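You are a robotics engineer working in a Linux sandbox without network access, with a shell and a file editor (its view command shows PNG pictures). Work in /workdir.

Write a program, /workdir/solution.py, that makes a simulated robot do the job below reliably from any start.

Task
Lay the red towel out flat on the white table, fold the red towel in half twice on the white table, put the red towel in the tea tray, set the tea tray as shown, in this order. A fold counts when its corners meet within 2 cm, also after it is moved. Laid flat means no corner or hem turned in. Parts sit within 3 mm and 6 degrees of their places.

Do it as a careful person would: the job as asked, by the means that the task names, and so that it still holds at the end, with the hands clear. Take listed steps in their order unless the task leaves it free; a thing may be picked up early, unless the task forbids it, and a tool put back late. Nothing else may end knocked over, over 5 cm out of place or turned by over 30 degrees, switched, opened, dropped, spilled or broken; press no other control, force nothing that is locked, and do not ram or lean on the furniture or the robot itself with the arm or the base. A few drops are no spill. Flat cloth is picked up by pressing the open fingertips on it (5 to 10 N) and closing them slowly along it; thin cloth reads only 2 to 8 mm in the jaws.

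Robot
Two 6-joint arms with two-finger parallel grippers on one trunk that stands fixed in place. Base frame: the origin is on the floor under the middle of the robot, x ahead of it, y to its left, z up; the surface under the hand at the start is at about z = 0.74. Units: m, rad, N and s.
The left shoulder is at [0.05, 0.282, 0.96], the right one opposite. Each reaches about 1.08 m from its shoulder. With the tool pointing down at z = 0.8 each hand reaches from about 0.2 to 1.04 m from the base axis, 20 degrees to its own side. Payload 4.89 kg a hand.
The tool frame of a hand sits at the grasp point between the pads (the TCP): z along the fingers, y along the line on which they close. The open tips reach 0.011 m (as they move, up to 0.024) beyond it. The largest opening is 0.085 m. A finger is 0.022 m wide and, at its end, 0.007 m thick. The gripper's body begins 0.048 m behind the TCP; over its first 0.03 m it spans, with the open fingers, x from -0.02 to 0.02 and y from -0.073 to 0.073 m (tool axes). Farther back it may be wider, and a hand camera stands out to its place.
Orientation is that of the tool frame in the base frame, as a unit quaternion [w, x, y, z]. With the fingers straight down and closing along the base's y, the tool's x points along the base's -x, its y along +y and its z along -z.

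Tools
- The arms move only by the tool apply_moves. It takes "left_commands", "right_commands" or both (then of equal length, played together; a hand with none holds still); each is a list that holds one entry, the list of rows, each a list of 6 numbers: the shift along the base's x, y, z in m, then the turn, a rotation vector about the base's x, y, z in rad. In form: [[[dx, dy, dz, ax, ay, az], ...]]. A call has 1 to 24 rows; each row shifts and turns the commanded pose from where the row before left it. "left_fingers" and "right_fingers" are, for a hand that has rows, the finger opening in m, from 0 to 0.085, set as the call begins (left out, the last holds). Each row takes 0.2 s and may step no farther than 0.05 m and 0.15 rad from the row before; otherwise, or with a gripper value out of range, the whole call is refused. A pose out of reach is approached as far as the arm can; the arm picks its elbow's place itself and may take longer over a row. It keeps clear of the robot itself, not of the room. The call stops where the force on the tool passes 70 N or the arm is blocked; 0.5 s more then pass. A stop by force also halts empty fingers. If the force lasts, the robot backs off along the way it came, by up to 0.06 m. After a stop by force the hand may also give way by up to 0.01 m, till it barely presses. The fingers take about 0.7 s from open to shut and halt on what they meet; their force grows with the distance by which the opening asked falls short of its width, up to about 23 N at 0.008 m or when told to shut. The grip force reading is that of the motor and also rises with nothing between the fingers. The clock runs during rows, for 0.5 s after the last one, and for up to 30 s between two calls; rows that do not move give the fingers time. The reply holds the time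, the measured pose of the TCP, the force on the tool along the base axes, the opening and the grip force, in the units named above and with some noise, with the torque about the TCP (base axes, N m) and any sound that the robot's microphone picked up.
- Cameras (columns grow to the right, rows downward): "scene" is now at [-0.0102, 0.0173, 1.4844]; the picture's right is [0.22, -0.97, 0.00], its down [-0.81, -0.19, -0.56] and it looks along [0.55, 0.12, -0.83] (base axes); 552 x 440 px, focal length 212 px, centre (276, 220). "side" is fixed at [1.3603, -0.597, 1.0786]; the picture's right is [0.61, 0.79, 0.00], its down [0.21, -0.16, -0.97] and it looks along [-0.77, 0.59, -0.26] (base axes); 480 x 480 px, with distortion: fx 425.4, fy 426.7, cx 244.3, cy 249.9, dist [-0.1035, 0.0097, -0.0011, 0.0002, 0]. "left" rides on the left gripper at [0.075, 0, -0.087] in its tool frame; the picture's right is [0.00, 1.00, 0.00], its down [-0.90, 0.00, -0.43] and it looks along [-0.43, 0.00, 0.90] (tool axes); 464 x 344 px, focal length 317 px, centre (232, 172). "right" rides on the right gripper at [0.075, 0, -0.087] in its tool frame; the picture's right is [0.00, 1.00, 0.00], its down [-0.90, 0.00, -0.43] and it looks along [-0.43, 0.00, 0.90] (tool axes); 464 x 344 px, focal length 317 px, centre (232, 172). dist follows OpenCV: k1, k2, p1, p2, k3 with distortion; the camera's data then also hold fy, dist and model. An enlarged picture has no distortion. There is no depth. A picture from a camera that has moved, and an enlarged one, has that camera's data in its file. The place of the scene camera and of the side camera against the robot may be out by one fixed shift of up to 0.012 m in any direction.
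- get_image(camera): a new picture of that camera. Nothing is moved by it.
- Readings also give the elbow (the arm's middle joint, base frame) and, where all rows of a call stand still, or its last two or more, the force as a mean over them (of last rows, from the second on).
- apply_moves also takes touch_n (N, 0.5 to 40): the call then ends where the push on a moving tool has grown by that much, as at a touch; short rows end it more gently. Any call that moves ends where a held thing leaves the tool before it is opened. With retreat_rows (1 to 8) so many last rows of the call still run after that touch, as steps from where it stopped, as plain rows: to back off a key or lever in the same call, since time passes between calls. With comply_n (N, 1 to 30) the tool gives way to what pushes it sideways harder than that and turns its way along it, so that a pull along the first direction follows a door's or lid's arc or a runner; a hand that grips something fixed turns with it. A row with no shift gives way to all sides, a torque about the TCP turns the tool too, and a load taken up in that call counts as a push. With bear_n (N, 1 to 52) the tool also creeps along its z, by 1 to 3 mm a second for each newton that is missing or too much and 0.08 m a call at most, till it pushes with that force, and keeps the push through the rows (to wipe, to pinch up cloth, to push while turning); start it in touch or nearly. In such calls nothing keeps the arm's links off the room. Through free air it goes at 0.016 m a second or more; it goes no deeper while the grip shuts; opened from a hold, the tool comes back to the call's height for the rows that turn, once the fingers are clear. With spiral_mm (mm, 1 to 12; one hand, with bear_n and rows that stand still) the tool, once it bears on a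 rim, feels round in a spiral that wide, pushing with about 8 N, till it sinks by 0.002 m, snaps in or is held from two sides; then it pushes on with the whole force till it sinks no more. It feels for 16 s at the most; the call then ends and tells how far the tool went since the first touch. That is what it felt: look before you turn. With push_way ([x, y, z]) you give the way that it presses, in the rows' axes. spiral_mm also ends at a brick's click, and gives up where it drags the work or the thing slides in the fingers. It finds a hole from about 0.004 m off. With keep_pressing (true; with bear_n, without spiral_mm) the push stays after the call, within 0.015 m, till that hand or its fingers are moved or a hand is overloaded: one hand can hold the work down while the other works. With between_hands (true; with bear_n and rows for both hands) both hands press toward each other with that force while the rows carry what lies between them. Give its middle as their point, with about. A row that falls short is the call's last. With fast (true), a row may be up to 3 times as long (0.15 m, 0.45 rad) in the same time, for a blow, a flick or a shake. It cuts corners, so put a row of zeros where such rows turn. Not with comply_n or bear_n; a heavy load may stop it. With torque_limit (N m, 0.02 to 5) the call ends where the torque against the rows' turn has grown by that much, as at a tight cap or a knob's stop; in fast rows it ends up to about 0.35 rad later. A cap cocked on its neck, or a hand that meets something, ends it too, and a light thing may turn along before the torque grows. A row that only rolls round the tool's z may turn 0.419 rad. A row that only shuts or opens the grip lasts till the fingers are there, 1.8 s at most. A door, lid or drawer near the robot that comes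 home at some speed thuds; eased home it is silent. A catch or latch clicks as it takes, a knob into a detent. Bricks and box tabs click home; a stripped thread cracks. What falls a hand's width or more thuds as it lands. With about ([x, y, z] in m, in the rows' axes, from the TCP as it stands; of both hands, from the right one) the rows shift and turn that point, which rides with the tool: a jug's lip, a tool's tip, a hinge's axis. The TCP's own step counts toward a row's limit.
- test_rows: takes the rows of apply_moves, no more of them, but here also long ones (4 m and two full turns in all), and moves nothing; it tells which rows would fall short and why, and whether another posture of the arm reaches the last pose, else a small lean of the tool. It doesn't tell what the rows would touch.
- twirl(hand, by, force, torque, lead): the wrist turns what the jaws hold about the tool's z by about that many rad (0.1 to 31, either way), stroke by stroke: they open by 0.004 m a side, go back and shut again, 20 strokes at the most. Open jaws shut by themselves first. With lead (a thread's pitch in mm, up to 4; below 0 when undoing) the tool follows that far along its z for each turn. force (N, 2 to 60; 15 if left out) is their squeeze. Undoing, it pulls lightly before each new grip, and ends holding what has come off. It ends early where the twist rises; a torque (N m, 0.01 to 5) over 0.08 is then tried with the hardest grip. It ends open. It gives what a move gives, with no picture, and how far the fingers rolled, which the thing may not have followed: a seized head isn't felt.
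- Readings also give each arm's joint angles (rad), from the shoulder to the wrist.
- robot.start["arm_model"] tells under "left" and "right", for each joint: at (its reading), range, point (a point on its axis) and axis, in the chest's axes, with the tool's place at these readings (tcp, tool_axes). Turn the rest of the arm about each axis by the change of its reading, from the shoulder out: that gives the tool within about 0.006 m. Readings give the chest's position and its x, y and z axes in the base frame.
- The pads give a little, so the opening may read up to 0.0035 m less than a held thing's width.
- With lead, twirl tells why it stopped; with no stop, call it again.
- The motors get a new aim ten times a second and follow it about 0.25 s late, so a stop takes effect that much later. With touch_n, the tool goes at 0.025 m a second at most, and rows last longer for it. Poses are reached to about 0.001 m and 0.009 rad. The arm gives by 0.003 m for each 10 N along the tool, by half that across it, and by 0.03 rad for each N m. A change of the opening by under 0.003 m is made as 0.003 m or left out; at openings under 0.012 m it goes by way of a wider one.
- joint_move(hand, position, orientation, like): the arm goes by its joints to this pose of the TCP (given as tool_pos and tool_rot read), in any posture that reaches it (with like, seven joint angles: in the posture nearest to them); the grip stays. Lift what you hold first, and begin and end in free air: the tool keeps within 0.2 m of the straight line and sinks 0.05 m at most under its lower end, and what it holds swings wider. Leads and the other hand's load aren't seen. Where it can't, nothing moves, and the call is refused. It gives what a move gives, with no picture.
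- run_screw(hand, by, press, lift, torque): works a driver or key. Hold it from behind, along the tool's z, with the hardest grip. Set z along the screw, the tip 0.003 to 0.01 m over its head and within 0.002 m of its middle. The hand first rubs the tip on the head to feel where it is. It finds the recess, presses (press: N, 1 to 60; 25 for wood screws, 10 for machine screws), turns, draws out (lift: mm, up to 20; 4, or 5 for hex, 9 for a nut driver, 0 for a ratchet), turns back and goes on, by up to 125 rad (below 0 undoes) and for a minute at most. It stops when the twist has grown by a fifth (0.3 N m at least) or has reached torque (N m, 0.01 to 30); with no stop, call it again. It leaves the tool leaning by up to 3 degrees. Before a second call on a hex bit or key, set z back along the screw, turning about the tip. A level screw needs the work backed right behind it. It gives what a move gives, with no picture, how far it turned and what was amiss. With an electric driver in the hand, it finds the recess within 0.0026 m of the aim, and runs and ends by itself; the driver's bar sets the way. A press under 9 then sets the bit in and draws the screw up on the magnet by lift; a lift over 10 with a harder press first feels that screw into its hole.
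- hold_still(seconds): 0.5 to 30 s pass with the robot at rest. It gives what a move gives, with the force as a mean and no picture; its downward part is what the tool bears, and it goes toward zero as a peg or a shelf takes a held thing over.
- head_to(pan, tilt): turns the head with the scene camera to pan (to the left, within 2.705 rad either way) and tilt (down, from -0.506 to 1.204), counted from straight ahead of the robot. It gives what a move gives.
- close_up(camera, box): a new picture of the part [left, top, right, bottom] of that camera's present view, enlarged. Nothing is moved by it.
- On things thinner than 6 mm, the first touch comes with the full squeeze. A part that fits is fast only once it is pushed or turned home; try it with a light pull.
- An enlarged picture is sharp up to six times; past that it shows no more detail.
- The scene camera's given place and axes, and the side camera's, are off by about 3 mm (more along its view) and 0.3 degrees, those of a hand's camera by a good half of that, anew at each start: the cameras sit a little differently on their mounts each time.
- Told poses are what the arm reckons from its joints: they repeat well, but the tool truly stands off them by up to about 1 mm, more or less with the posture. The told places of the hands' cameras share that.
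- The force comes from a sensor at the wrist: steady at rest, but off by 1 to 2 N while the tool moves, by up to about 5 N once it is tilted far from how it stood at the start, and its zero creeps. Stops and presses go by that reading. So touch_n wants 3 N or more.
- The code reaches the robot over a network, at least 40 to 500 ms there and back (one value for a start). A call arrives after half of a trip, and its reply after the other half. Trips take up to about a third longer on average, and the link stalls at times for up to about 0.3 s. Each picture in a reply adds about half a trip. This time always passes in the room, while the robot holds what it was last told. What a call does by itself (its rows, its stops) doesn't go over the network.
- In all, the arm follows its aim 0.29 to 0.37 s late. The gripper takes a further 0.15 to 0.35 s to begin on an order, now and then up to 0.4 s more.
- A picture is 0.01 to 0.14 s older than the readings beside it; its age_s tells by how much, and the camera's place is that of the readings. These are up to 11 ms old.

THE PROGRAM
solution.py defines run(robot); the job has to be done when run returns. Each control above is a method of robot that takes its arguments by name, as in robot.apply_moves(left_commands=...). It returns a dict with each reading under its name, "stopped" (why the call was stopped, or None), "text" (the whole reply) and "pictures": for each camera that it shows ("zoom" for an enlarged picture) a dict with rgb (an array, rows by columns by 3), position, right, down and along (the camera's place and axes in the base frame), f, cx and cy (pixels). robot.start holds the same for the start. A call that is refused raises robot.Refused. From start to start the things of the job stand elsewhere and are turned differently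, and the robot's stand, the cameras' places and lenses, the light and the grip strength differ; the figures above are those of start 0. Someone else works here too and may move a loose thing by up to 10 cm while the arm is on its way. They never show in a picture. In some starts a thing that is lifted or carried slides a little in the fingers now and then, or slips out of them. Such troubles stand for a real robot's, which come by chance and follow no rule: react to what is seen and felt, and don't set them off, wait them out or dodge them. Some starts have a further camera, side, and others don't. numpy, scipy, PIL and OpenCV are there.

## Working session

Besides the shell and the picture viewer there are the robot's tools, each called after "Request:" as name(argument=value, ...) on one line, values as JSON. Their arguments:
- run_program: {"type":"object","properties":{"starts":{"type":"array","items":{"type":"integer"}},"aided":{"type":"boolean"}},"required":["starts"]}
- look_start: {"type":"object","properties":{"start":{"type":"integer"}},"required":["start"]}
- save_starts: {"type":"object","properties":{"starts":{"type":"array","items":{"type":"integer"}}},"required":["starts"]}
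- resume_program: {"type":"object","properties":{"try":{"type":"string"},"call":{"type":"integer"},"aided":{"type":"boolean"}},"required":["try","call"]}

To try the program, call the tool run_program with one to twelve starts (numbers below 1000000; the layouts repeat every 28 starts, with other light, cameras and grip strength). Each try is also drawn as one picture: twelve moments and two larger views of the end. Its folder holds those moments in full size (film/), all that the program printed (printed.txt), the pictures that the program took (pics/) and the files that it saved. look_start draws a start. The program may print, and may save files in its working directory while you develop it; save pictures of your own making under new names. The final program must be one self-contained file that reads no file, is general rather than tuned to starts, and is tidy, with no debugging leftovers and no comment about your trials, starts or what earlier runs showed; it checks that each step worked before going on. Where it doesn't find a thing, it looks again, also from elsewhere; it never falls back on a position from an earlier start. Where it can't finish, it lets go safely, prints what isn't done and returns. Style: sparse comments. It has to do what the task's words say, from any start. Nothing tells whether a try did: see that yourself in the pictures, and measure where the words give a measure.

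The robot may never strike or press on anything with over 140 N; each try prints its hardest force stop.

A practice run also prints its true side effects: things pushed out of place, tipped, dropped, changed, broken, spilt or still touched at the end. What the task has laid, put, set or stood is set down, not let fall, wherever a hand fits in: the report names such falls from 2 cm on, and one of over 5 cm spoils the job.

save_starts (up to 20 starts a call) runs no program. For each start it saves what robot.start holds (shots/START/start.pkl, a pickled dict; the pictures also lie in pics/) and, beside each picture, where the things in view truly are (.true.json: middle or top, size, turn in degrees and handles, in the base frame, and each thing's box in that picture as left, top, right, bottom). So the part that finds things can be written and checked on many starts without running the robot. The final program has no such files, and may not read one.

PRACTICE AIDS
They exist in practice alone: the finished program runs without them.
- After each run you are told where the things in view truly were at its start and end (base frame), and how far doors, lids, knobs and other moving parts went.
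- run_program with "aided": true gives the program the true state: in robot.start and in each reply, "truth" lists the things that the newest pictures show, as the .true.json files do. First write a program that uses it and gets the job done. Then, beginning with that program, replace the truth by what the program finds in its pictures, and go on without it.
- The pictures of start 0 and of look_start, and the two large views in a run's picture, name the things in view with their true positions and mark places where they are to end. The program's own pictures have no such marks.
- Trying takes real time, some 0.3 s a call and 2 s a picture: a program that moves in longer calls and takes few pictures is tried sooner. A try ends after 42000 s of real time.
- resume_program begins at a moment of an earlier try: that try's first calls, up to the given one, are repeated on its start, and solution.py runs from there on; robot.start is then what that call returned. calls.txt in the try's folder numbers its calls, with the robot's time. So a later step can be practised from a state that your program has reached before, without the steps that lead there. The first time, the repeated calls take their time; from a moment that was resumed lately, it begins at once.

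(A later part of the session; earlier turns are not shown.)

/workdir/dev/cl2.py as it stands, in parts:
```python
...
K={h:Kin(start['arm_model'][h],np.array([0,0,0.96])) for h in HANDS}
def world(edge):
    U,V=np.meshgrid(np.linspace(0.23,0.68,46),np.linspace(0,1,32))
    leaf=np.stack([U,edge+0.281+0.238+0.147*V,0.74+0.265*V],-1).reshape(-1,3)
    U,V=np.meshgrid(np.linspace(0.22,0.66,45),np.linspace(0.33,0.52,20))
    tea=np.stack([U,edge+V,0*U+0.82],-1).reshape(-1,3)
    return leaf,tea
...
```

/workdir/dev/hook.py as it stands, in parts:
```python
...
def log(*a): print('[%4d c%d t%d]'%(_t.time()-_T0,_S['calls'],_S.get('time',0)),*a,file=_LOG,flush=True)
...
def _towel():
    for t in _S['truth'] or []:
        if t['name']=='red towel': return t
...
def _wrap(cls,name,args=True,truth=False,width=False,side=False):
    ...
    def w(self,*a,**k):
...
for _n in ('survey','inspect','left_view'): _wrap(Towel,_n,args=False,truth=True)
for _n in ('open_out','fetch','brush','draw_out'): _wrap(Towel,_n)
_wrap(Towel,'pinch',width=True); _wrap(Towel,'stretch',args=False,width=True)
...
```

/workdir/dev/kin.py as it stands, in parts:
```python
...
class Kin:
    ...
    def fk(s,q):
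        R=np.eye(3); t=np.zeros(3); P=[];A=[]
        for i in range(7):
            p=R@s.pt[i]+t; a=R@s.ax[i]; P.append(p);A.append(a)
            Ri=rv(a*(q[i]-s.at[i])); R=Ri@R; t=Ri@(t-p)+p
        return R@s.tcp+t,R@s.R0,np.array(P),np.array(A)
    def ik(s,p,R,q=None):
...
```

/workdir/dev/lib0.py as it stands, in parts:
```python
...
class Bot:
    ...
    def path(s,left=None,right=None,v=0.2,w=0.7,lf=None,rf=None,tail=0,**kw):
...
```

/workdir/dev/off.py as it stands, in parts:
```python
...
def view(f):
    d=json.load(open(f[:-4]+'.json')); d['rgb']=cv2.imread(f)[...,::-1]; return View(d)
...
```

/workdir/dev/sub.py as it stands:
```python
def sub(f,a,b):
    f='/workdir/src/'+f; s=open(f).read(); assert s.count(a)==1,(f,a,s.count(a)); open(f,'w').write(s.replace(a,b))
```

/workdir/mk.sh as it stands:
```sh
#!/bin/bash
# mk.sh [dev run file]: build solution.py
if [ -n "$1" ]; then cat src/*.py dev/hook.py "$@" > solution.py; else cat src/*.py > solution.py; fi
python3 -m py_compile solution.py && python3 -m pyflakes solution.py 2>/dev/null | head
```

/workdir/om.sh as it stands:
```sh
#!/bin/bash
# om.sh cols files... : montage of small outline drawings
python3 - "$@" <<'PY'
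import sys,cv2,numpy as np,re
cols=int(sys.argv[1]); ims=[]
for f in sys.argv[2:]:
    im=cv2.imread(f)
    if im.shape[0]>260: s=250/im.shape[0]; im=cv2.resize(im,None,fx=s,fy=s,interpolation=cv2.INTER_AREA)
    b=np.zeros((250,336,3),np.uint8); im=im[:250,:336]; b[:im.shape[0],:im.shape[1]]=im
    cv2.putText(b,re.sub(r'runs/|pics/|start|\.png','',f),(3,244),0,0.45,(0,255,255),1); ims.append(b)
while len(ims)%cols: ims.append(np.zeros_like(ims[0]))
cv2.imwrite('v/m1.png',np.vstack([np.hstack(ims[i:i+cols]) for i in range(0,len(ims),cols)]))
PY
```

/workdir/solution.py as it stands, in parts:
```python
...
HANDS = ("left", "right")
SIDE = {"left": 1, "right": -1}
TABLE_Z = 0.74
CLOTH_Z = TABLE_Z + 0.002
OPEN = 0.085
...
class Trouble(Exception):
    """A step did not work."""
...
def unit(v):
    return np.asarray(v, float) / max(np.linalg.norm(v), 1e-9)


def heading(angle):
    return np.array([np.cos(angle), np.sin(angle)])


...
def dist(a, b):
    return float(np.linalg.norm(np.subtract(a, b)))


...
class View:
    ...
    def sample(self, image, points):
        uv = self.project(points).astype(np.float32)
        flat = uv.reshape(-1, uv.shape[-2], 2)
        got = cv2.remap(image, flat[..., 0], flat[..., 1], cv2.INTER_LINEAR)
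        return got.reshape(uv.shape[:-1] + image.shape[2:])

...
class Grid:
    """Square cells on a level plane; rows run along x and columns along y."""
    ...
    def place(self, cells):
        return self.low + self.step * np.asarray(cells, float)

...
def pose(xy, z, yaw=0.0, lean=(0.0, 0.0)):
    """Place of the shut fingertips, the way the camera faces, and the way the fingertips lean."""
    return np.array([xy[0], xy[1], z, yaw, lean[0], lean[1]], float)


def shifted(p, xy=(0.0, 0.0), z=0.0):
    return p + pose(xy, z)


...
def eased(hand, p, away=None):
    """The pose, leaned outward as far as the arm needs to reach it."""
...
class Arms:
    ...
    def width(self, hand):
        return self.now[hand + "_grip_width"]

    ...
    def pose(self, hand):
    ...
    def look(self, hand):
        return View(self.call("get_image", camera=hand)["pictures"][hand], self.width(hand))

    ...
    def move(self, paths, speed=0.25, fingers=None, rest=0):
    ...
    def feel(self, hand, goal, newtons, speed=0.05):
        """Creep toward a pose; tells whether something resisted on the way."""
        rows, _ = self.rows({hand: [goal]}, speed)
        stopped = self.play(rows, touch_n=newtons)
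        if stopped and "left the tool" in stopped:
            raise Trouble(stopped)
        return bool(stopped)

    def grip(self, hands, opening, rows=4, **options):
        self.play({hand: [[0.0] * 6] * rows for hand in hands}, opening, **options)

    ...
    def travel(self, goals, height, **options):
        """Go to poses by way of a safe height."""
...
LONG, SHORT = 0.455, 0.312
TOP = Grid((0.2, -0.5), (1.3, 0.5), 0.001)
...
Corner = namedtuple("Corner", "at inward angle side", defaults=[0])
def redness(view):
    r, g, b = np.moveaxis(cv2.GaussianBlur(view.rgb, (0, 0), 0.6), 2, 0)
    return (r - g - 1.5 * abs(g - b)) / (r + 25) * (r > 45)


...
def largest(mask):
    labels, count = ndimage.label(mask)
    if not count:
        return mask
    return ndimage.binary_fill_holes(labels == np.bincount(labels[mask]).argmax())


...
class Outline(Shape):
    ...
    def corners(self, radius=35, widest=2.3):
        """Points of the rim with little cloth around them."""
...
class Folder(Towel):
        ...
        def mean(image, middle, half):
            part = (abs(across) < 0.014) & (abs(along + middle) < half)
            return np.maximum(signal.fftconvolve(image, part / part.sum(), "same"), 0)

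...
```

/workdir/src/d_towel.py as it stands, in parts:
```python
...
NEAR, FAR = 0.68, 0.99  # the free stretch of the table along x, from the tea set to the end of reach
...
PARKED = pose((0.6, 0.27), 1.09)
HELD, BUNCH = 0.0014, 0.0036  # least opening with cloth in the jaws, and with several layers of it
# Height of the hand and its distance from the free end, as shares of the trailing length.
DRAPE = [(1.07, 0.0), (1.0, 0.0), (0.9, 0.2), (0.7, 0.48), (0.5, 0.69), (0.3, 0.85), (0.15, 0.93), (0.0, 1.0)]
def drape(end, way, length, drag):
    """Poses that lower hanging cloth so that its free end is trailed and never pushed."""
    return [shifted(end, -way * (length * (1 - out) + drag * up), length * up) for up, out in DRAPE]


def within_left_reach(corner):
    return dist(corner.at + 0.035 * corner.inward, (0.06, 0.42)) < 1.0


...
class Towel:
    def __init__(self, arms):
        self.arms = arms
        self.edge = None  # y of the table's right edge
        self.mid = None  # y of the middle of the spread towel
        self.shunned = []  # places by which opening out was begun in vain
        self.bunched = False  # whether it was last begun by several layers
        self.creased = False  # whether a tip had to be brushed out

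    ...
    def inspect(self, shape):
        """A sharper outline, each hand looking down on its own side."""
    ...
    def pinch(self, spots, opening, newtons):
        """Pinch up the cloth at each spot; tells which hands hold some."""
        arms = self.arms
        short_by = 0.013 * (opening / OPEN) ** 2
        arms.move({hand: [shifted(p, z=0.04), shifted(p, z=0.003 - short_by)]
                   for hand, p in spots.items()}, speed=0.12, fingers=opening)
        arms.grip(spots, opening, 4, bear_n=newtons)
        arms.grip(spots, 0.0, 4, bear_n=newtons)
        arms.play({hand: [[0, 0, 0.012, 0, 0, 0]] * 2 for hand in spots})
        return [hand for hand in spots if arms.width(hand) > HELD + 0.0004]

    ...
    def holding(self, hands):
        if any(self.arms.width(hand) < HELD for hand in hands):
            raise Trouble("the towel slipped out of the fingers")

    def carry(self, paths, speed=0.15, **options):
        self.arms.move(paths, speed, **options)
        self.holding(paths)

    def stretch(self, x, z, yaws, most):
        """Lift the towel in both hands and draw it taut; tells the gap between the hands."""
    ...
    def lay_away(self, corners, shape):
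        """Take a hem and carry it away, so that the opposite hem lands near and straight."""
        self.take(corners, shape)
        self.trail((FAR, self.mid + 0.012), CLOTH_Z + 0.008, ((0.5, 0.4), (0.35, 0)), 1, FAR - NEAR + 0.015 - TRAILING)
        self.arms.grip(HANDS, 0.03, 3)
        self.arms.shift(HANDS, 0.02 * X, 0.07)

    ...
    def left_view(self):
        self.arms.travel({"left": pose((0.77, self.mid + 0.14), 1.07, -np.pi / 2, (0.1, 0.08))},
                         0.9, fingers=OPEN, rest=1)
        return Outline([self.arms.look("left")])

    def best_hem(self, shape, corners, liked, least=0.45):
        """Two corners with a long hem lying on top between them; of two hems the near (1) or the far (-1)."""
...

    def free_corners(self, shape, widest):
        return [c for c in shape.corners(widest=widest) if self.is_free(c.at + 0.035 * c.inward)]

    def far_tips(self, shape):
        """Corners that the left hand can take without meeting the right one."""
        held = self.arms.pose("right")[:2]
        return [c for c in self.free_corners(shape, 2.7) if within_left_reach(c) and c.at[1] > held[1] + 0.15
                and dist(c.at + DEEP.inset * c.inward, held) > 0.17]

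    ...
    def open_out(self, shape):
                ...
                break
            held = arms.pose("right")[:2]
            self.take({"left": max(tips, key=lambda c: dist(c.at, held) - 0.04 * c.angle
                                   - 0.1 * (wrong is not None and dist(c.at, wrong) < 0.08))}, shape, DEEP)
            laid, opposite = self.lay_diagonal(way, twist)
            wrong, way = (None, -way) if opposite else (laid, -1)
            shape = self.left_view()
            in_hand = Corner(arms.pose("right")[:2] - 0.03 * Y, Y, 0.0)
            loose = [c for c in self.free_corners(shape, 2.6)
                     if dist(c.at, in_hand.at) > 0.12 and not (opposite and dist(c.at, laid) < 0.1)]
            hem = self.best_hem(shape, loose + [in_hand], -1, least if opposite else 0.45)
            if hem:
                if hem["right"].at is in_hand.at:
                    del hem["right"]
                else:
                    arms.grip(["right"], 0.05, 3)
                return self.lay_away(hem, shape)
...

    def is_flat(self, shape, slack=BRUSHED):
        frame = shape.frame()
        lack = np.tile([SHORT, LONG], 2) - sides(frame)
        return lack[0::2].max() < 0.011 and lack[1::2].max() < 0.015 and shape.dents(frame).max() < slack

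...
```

View /workdir/v/m1.png

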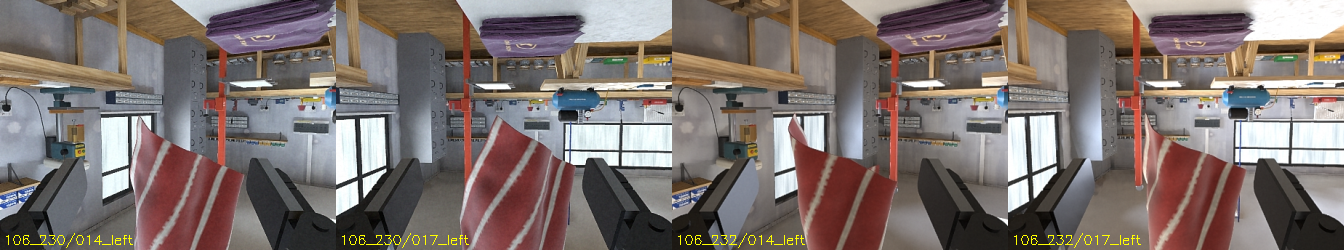

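Request:
run_program(starts=[230,232], aided=true)

```text
start 230: the program ran to its end; ended at 49 s after 23 calls; force stops 0; side effects: tt towel is still touched; picture: runs/107_start230/film.png
truly, at the start (base frame, m): red towel middle [0.93, -0.099, 0.768], its own corners [[0.955, -0.094, 0.741], [1.036, -0.099, 0.741], [0.87, -0.072, 0.755], [0.772, -0.155, 0.743]], 17% lying open; white table top [0.87, 0.035, 0.74], turned 0.0 degrees; tea tray top [0.395, -0.188, 0.744], turned 0.0 degrees; glass holder middle [0.245, 0.059, 0.755], turned -5.0 degrees; gold-rimmed tea glass middle [0.253, 0.128, 0.78], turned -179.0 degrees; glass holder middle [0.334, 0.047, 0.755], turned -3.0 degrees; gold-rimmed tea glass middle [0.345, 0.126, 0.78], turned 7.0 degrees; glass holder middle [0.539, 0.046, 0.755], turned 118.0 degrees; gold-rimmed tea glass middle [0.43, 0.078, 0.78], turned 7.0 degrees; sugar shaker middle [0.542, 0.131, 0.772], turned 49.0 degrees; hex nut middle [0.686, 0.458, 0.809], turned 93.0 degrees; hex nut middle [0.642, 0.46, 0.809], turned 89.0 degrees; tea tray leaflet middle [0.439, 0.299, 0.873], turned -1.0 degrees; hex nut middle [0.64, 0.493, 0.809], turned 90.0 degrees; hex nut middle [0.686, 0.495, 0.809], turned 92.0 degrees; upholstery button middle [0.52, 0.45, 0.806], turned 90.0 degrees
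truly, at the end (base frame, m): red towel middle [0.805, -0.216, 1.067], its own corners [[0.824, -0.097, 0.919], [0.8, 0.077, 1.112], [0.798, -0.32, 0.916], [0.819, -0.492, 1.077]], 18% lying open; white table top [0.87, 0.035, 0.74], turned 0.0 degrees; tea tray top [0.395, -0.188, 0.744], turned 0.0 degrees; glass holder middle [0.245, 0.059, 0.755], turned -5.0 degrees; gold-rimmed tea glass middle [0.253, 0.128, 0.78], turned -179.0 degrees; glass holder middle [0.334, 0.047, 0.755], turned -3.0 degrees; gold-rimmed tea glass middle [0.345, 0.126, 0.78], turned 7.0 degrees; glass holder middle [0.539, 0.046, 0.755], turned 118.0 degrees; gold-rimmed tea glass middle [0.43, 0.078, 0.78], turned 7.0 degrees; sugar shaker middle [0.542, 0.131, 0.772], turned 49.0 degrees
truly, parts that move: button press lever turns from 0 (shut) to 80 (open) degrees: -0 at the start, -0 to -0 on the way, -0 at the end

start 232: the program ran to its end; ended at 49 s after 23 calls; force stops 0; side effects: tt towel is still touched; picture: runs/107_start232/film.png
truly, at the start (base frame, m): red towel middle [0.93, -0.049, 0.768], its own corners [[0.955, -0.044, 0.741], [1.036, -0.049, 0.741], [0.87, -0.022, 0.755], [0.772, -0.105, 0.743]], 17% lying open; white table top [0.87, 0.085, 0.74], turned 0.0 degrees; tea tray top [0.395, -0.138, 0.744], turned 0.0 degrees; glass holder middle [0.256, 0.097, 0.755], turned 16.0 degrees; gold-rimmed tea glass middle [0.291, 0.177, 0.78], turned 1.0 degrees; glass holder middle [0.357, 0.107, 0.755], turned -4.0 degrees; gold-rimmed tea glass middle [0.367, 0.192, 0.78], turned -4.0 degrees; glass holder middle [0.442, 0.114, 0.755], turned 164.0 degrees; gold-rimmed tea glass middle [0.506, 0.193, 0.78], turned 142.0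 degrees; sugar shaker middle [0.605, 0.191, 0.772], turned 1.0 degrees; tea tray leaflet middle [0.44, 0.344, 0.873], turned 0.0 degrees; upholstery button middle [0.52, 0.5, 0.806], turned 90.0 degrees; upholstery button middle [0.52, 0.545, 0.806], turned 90.0 degrees; button press ram middle [0.36, 0.55, 0.896], slid to 0.0 (shut 0.0, open 0.042); button press lever middle [0.375, 0.582, 1.125], turned to -0.0 degrees (shut 0.0, open 80.0); upholstery button middle [0.52, 0.59, 0.806], turned 90.0 degrees
truly, at the end (base frame, m): red towel middle [0.811, -0.17, 1.068], its own corners [[0.838, -0.051, 0.933], [0.8, 0.131, 1.107], [0.818, -0.277, 0.914], [0.817, -0.443, 1.074]], 20% lying open; white table top [0.87, 0.085, 0.74], turned 0.0 degrees; tea tray top [0.395, -0.138, 0.744], turned 0.0 degrees; glass holder middle [0.256, 0.097, 0.755], turned 16.0 degrees; gold-rimmed tea glass middle [0.291, 0.177, 0.78], turned 1.0 degrees; glass holder middle [0.357, 0.107, 0.755], turned -4.0 degrees; gold-rimmed tea glass middle [0.367, 0.192, 0.78], turned -4.0 degrees; glass holder middle [0.442, 0.114, 0.755], turned 164.0 degrees; gold-rimmed tea glass middle [0.506, 0.193, 0.78], turned 142.0 degrees; sugar shaker middle [0.605, 0.191, 0.772], turned 1.0 degrees
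truly, parts that move: button press ram slides from 0 (shut) to 42 (open) mm: 0 at the start, 0 to 0 on the way, 0 at the end; button press lever turns from 0 (shut) to 80 (open) degrees: -0 at the start, -0 to -0 on the way, -0 at the end
```

```bash
cd /workdir && for s in 230 232; do tail -11 runs/107_start$s/log.txt | cut -c1-200; done; ./om.sh 7 $(ls runs/107_start230/pics/*_left.png | tail -7) $(ls runs/107_start232/pics/*_left.png | tail -7)
```

```text
[   6 c4 t6] > pinch {r:[0.795, -0.126, 0.742, -0.091, -0.0, 0.0]} 0.042 8
[  62 c8 t18] < pinch [right] w 0.0852 0.0024 
[ 108 c11 t26] view       w 0.0852 0.0024 (811,-154,394) (689,-156,309) (840,-165,552) (784,-194,789) top 1.544
[ 121 c13 t29] view       w 0.0852 0.0024 (810,-155,394) (689,-155,309) (840,-166,553) (784,-194,789) top 1.544
[ 132 c15 t31] before     w 0.0852 0.0024 (811,-155,394) (689,-154,309) (840,-166,553) (784,-194,789) top 1.544
[ 144 c17 t33] at         w 0.0852 0.0024 (811,-157,394) (688,-154,309) (840,-166,552) (784,-194,789) top 1.544
[ 169 c19 t37] shut       w 0.0015 0.0024 (817,-158,394) (692,-156,311) (842,-163,553) (784,-194,789) top 1.544
[ 169 c19 t37] force 33.7
[ 199 c21 t42] level      w 0.0015 0.0024 (830,5,141) (800,78,373) (774,-270,122) (828,-357,347) top 1.142
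[ 236 c23 t48] taut True  w 0.0015 0.0024 (827,-96,179) (800,77,372) (779,-320,177) (818,-491,336) top 1.141
[ 236 c23 t48] [0.8, 0.062, 1.1, -1.576, 0.059, -0.006] [0.8, -0.471, 1.101, 1.568, 0.003, 0.003] [0.4, 2.9, -0.4]
[   6 c4 t6] > pinch {r:[0.794, -0.073, 0.742, -0.079, -0.0, 0.0]} 0.042 8
[  62 c8 t18] < pinch [right] w 0.0850 0.0023 
[ 108 c11 t27] view       w 0.0850 0.0023 (801,-108,387) (693,-113,307) (840,-95,554) (785,-136,787) top 1.543
[ 121 c13 t29] view       w 0.0850 0.0023 (802,-106,387) (692,-116,307) (841,-94,555) (785,-136,787) top 1.543
[ 131 c15 t31] before     w 0.0850 0.0023 (803,-107,388) (692,-115,307) (841,-94,555) (785,-136,787) top 1.543
[ 145 c17 t33] at         w 0.0850 0.0023 (803,-109,387) (692,-116,307) (841,-94,555) (785,-136,787) top 1.543
[ 165 c19 t37] shut       w 0.0016 0.0023 (806,-103,387) (701,-119,308) (841,-88,556) (785,-136,787) top 1.543
[ 165 c19 t37] force 27.6
[ 197 c21 t41] level      w 0.0016 0.0023 (804,67,135) (800,133,367) (783,-225,117) (823,-301,340) top 1.14
[ 241 c23 t49] taut True  w 0.0016 0.0023 (832,-51,192) (800,131,367) (810,-277,173) (817,-443,334) top 1.138
[ 241 c23 t49] [0.8, 0.117, 1.101, -1.572, 0.001, -0.001] [0.8, -0.428, 1.1, 1.574, -0.0, 0.006] [0.6, 3.2, -0.1]
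```

View /workdir/v/m1.png

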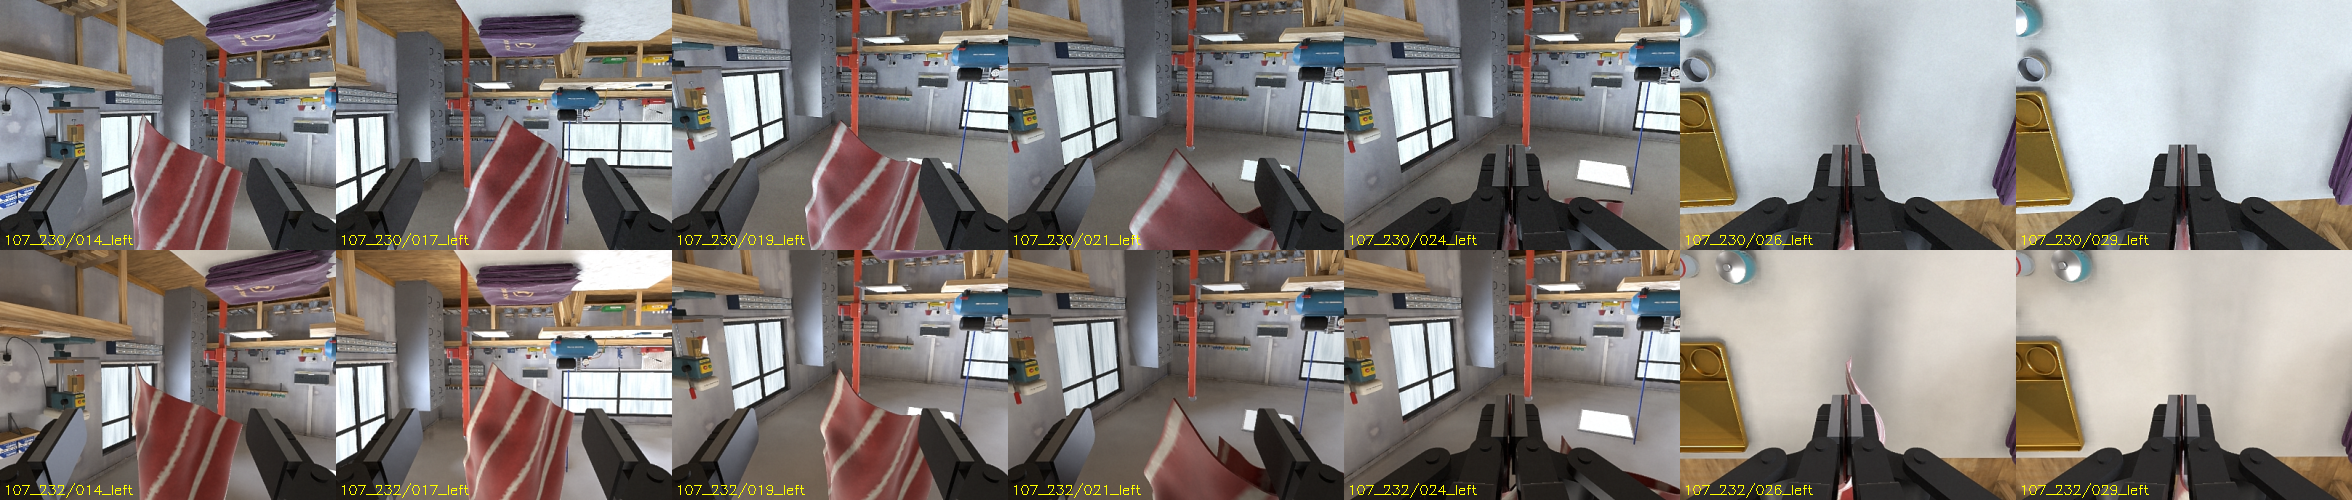

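```bash
cd /workdir && cp -r src dev/src_104 && grep -ohE "w 0\.00(0[0-9]|1[0-8]) | 0\.00(0[0-9]|1[0-8]) " runs/*/log.txt | sort | uniq -c | xargs; python3 - <<'E'
exec(open('dev/sub.py').read())
s=open('src/d_towel.py').read()
a=s.index('    def far_tips(self'); b=s.index('    def is_flat(self')
s=s[:a]+'''    def grab(self, shape):
        """Lift the towel in the right hand, by any part of it."""
        arms = self.arms
        depth = cv2.distanceTransform(shape.mask.astype(np.uint8), cv2.DIST_L2, 5)
        depth *= (TOP.y > self.edge + 0.02) & ((TOP.y < self.edge + 0.25) | (TOP.x[:, None] > NEAR))
        if not depth.any():
            raise Trouble("the towel is out of reach")
        spot = eased("right", pose(TOP.place(np.unravel_index(depth.argmax(), depth.shape)), CLOTH_Z))
        arms.travel({"right": shifted(spot, z=0.1)}, 0.9, fingers=0.05)
        arms.feel("right", shifted(spot, z=-0.01), 6)
        for opening in (0.05, 0.0):
            arms.grip(["right"], opening, 4, bear_n=8)
        self.carry({"right": shifted(spot, z=0.4)}, 0.22)

    def take_lowest(self, holder, taker):
        """Take the hanging towel's lowest tip by its faces; tells how far it hung below the other hand."""
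        arms = self.arms
        at = np.array([0.8, self.mid - 0.02 + 0.06 * SIDE[holder]])
        self.carry({holder: level(holder, at, HOIST, 2.5)}, 0.22)
        for _ in range(3):
            views = []
            for yaw in -SIDE[taker] * np.array([0.55, 0.0, 0.3]):
                arms.move({taker: pose(at - 0.24 * heading(yaw), HOIST - 0.4, yaw, 1.2 * heading(yaw))},
                          fingers=OPEN, rest=2)
                views.append(arms.look(taker))
            tip = lowest_tip(views, at)
            jaws = level(taker, tip, tip[2] + 0.008)
            way = unit(jaws[4:])
            arms.move({taker: [shifted(jaws, -0.08 * way, -0.015), shifted(jaws, 0.018 * way, -0.015),
                               shifted(jaws, 0.018 * way)]}, 0.15, rest=1)
            arms.grip([taker], 0.0, 5)
            self.holding([holder])
            if arms.width(taker) > HELD:
                return HOIST - tip[2]
        raise Trouble("the hanging tip could not be taken")

    def hand_over(self, holder, taker):
        """Bring the lower hand up past the upper one, which then lets go."""
        at = {hand: np.array([0.8, self.mid - 0.06 + 0.11 * SIDE[hand]]) for hand in HANDS}
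        aside = level(holder, at[holder], HOIST - 0.22, 2.5)
        self.carry({holder: aside, taker: [level(taker, at[taker], HOIST - 0.22, 1.6),
                                           level(taker, at[taker], HOIST - 0.08, 2.5)]}, 0.2)
        self.arms.grip([holder], OPEN, 4)
        self.arms.move({holder: shifted(aside, -0.2 * X)})

    def take_diagonal(self):
        """Pass the hanging towel from hand to hand till they hold opposite corners."""
        for holder, taker in 3 * [HANDS[::-1], HANDS]:
            if self.take_lowest(holder, taker) > LONG + 0.015:
                return
            self.hand_over(holder, taker)
        raise Trouble("the towel does not hang by a corner")

    def lay_diagonal(self, way):
        """Draw two opposite corners apart and lay them down, the two loose ones trailing."""
        yaws = {hand: -SIDE[hand] * np.pi / 2 for hand in HANDS}
        gap = self.stretch(0.82 - 0.06 * way, CLOTH_Z + 0.3, yaws, np.hypot(LONG, SHORT) - 0.04)
        end = np.array([0.85 + 0.12 * way, self.mid + 0.2])
        ends = {"left": pose(end, CLOTH_Z + 0.01, yaws["left"], (0.3, 0.35) if way > 0 else (0, 0.25)),
                "right": pose(end - gap * Y, CLOTH_Z + 0.02, yaws["right"])}
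        self.carry({hand: drape(p, way * X, 0.24, 0.035) for hand, p in ends.items()})
        self.arms.grip(["left"], 0.05, 3)
        return end

    def open_out(self, shape):
        """From a heap: lay it down by two opposite corners, which bares a long hem, and lay it out by that hem."""
        self.grab(shape)
        for way, least in ((-1, 0.2), (1, 0.2), (-1, -0.3)):
            self.take_diagonal()
            laid = self.lay_diagonal(way)
            shape = self.left_view()
            in_hand = Corner(self.arms.pose("right")[:2] - 0.015 * Y, Y, 0.0)
            loose = [c for c in self.free_corners(shape) if dist(c.at, in_hand.at) > 0.34 and dist(c.at, laid) > 0.1]
            hem = self.best_hem(shape, loose + [in_hand], -1, least)
            if hem:
                return self.lay_away({"left": hem["left"]}, shape)
        raise Trouble("no hem lies bare")

'''+s[b:]
open('src/d_towel.py','w').write(s)
sub('d_towel.py','''    def free_corners(self, shape, widest):
        return [c for c in shape.corners(widest=widest) if''','''    def free_corners(self, shape):
        return [c for c in shape.corners(widest=2.6) if''')
sub('d_towel.py','self.free_corners(shape, 2.6)','self.free_corners(shape)')
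sub('d_towel.py','''HELD, BUNCH = 0.0014, 0.0036  # least opening with cloth in the jaws, and with several layers of it
''','''HOIST = TABLE_Z + 0.79  # from this height the towel hangs with room for a level hand under it
HELD, PINCHED = 0.0008, 0.0018  # least opening with cloth in the jaws, and with a fold of it
''')
sub('d_towel.py','arms.width(hand) > HELD + 0.0004','arms.width(hand) > PINCHED')
sub('d_towel.py','''        self.shunned = []  # places by which opening out was begun in vain
        self.bunched = False  # whether it was last begun by several layers
''','')
sub('d_towel.py','''def within_left_reach(''','''def level(hand, xy, z, roll=0.0):
    """A pose that points ahead with its pads upright and its camera below, or rolled from there."""
    yaw = -0.3 * SIDE[hand]
    return pose(xy, z, yaw - SIDE[hand] * roll, 1.4 * heading(yaw))


def lowest_tip(views, at):
    """The lowest point of the body that is red in all the views, of a towel that hangs over a place."""
    grid = Grid(at - 0.15, at + 0.15, 0.003)
    points = np.array([grid.points(z) for z in np.arange(HOIST - 0.58, HOIST - 0.2, grid.step)])
    body = points[largest(np.all([view.sample(redness(view), points) > 0.16 for view in views], 0))]
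    if len(body) < 500:
        raise Trouble("the hanging towel is not in sight")
    rays = body - views[-1].origin
    rise = rays[:, 2] / np.linalg.norm(rays, axis=1)
    return body[rise < rise.min() + 0.015].mean(0)


def within_left_reach(''')
E
sed -i "s/for _n in ('open_out','fetch','brush','draw_out')/for _n in ('open_out','brush','hand_over')/" dev/hook.py
cat >> dev/hook.py <<'E'
_wrap(Towel,'grab',args=False,width=True); _wrap(Towel,'take_lowest',args=False,width=True)
_lt0=lowest_tip
def lowest_tip(views,at):
    r=_lt0(views,at); w=_towel()
    if w:
        c=np.array(w['own_corners']); k=np.linalg.norm(c-r,axis=1).argmin()
        log('TIP','abcd'[k],'off',((r-[*at,HOIST])*1000).round().astype(int).tolist(),'err',((r-c[k])*1000).round().astype(int).tolist(),'z',((c[:,2]-HOIST)*1000).round().astype(int).tolist())
    return r
E
cat > dev/x.py <<'E'
def _ts(self,*a): raise SystemExit
Folder.fold_lengthwise=_ts
CAP=130
E
./mk.sh dev/r11.py dev/x.py
cat > dev/cl3.py <<'E'
import sys,inspect
sys.path.insert(0,'/workdir/dev')
import cl2
exec(open('/workdir/dev/mock.py').read().split("if __name__")[0])
EDGE=float(sys.argv[1])
class M(Mock):
    def __init__(s,*a): super().__init__(*a); s.q={h:None for h in s.p}; s.rep={}; s.W=cl2.world(EDGE)
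    def sph(s,h,p,R):
        q,ok=cl2.K[h].ik(p,R,s.q[h]); s.q[h]=q; _,_,P,A=cl2.K[h].fk(q)
        out=unit(P[4]-P[5]); S=[]
        for t in np.linspace(0,1,8): S.append((P[3]+t*(P[4]-P[3]),0.05,'fore'))
        for t in np.linspace(-0.02,0.13,5): S.append((P[4]-t*out,0.052,'w1'))
        for t in np.linspace(-0.2,1,4): S.append((P[5]+t*(p-0.242*R[:,2]-P[5]),0.05,'w2'))
        for t in np.linspace(0.09,0.26,5): S.append((p-t*R[:,2],0.048,'w3'))
        S.append((p+R@[0.075,0,-0.087],0.03,'cam'))
        for y in(-0.05,0.05): S.append((p+R@[0,y,-0.05],0.028,'grip'))
        return S,ok
    def apply_moves(s,**a):
        fn=[f.function+':%d'%f.lineno for f in inspect.stack() if f.filename.endswith('solution.py') and f.function not in('call','_c','_c1','_cap','play','move','w','carry','travel','shift','grip','feel','<module>')][0]
        P={h:(s.p[h].copy(),s.R[h]) for h in s.p}; rep=s.rep.setdefault(fn,{})
        def note(k,d,*n):
            if d<rep.get(k,(80,))[0]/1000: rep[k]=(int(d*1000),*n)
        for i in range(max(len(a.get(h+'_commands',[[]])[0]) for h in P)):
            S={}
            for h in P:
                if h+'_commands' in a: r=a[h+'_commands'][0][i]; P[h]=(P[h][0]+r[:3],Rot.from_rotvec(r[3:])*P[h][1])
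                S[h],ok=s.sph(h,P[h][0],P[h][1].as_matrix())
                if not ok: note('IK',0,h,s.q[h].round(1))
                for k,W in zip(('leaf','tea'),s.W): note(k,*min((np.linalg.norm(W-c,axis=1).min()-rad,h,n) for c,rad,n in S[h]))
                note('trunk',*min((np.hypot(*c[:2])-0.15-rad,h,n) for c,rad,n in S[h][4:]))
            note('arms',*min((np.linalg.norm(c-d)-r-q,n,m) for c,r,n in S['left'] for d,q,m in S['right']))
        return super().apply_moves(**a)
os.makedirs('/tmp/mock',exist_ok=True); os.chdir('/tmp/mock')
g=runpy.run_path('/workdir/solution.py'); globals().update(g); G=Towel.take_diagonal.__globals__
m=M(); t=Folder(Arms(m)); t.edge=EDGE; t.mid=t.edge+LONG/2+0.022
exec(sys.argv[2])
for k,v in m.rep.items():
    if v: print(k,v)
E
for e in -0.281 -0.331; do for o in "-0.06,0.07,-0.52" "0.06,-0.07,-0.3"; do echo == $e $o; python3 dev/cl3.py $e "
G['lowest_tip']=lambda v,at: np.array([*at,HOIST])+[$o]
s=t.survey(); t.grab(s); t.take_lowest('right','left'); t.hand_over('right','left'); t.take_lowest('left','right'); t.hand_over('left','right'); t.take_lowest('right','left'); t.lay_diagonal(-1); t.left_view(); t.take_lowest('right','left'); t.hand_over('right','left'); t.take_lowest('left','right'); t.lay_diagonal(1)"; done; done
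```

```text
20 0.0000 2 0.0003 1 0.0007 1 0.0008 1 0.0011 1 0.0013 20 0.0015 10 0.0016 1 0.0017 2 0.0018 37 w 0.0000 1 w 0.0003 2 w 0.0004 1 w 0.0005 1 w 0.0007 4 w 0.0008 1 w 0.0011 3 w 0.0012 1 w 0.0013 2 w 0.0014 21 w 0.0015 16 w 0.0016 7 w 0.0017
== -0.281 -0.06,0.07,-0.52
take_lowest:656 {'trunk': (72, 'right', 'w2')}
take_lowest:662 {'tea': (60, 'left', 'w2')}
take_lowest:664 {'tea': (75, 'left', 'w2')}
lay_diagonal:694 {'tea': (-7, 'left', 'grip'), 'leaf': (40, 'left', 'fore')}
lay_diagonal:695 {'leaf': (40, 'left', 'fore'), 'tea': (-7, 'left', 'grip')}
left_view:609 {'leaf': (71, 'left', 'w1'), 'tea': (17, 'left', 'grip')}
== -0.281 0.06,-0.07,-0.3
take_lowest:656 {'trunk': (72, 'right', 'w2')}
stretch:573 {'arms': (77, 'w3', 'w3')}
lay_diagonal:694 {'tea': (-7, 'left', 'grip'), 'leaf': (40, 'left', 'fore')}
lay_diagonal:695 {'leaf': (40, 'left', 'fore'), 'tea': (-7, 'left', 'grip')}
left_view:609 {'leaf': (71, 'left', 'w1'), 'tea': (17, 'left', 'grip')}
== -0.331 -0.06,0.07,-0.52
take_lowest:662 {'tea': (60, 'left', 'w2')}
take_lowest:664 {'tea': (75, 'left', 'w2')}
lay_diagonal:694 {'tea': (-7, 'left', 'grip'), 'leaf': (7, 'left', 'fore')}
lay_diagonal:695 {'leaf': (7, 'left', 'fore'), 'tea': (-7, 'left', 'grip')}
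left_view:609 {'leaf': (69, 'left', 'w1'), 'tea': (17, 'left', 'grip')}
== -0.331 0.06,-0.07,-0.3
lay_diagonal:694 {'tea': (-7, 'left', 'grip'), 'leaf': (7, 'left', 'fore')}
lay_diagonal:695 {'leaf': (7, 'left', 'fore'), 'tea': (-7, 'left', 'grip')}
left_view:609 {'leaf': (69, 'left', 'w1'), 'tea': (17, 'left', 'grip')}
```

```bash
cd /workdir && ls src dev runs | head -150 && wc -l src/* && cat mk.sh
```

```text
dev:
cl2.py
cl3.py
clear.py
crop.py
cs.py
e1.py
e10.py
e11.py
e12.py
e13.py
e14.py
e2.py
e3.py
e4.py
e5.py
e6.py
e7.py
e8.py
e9.py
e_fold_old.txt
f1.py
hem.py
hk.py
hook.py
kin.py
ld.py
lib0.py
lv.py
mock.py
off.py
olist.py
op.py
op2.py
ov.py
p.py
r1.py
r10.py
r11.py
r12.py
r13.py
r14.py
r15.py
r16.py
r17.py
r2.py
r3.py
r4.py
r5.py
r6.py
r7.py
r8.py
r9.py
reach.py
sh.py
shk.pkl
shk.py
shk2.pkl
shk2.py
shk3.py
sidecrop.py
src_062
src_074
src_075
src_078
src_082
src_088
src_096
src_101
src_104
st.py
sub.py
sv.py
t.py
tea0.py
tea1.py
tea2.py
tea3.py
tea4.py
tea5.py
tea6.py
tl.py
un.py
un2.py
wl.py
x.py
zc.py

runs:
003_start0
005_start0
006_start0
007_start0
008_start0
009_start0
010_start0
011_start0
012_start0
013_start0
014_start0
015_start0
016_start0
017_start0
018_start0
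019_start0
020_start0
021_start0
022_start0
023_start0
024_start0
025_start0
026_start0
027_start0
028_start0
029_start0
030_start0
030_start14
030_start19
030_start2
030_start3
030_start5
031_start0
031_start2
031_start3
031_start5
032_start0
032_start2
032_start3
033_start0
033_start2
033_start3
034_start0
034_start1
034_start10
034_start13
034_start2
034_start4
034_start5
034_start6
034_start8
035_start0
035_start1
035_start10
035_start2
035_start3
035_start4
035_start5
035_start6
035_start7
035_start8
  116 src/a_base.py
  154 src/b_arms.py
  130 src/c_outline.py
  394 src/d_towel.py
  178 src/e_fold.py
  419 src/f_tea.py
   60 src/g_run.py
 1451 total
#!/bin/bash
# mk.sh [dev run file]: build solution.py
if [ -n "$1" ]; then cat src/*.py dev/hook.py "$@" > solution.py; else cat src/*.py > solution.py; fi
python3 -m py_compile solution.py && python3 -m pyflakes solution.py 2>/dev/null | head
```

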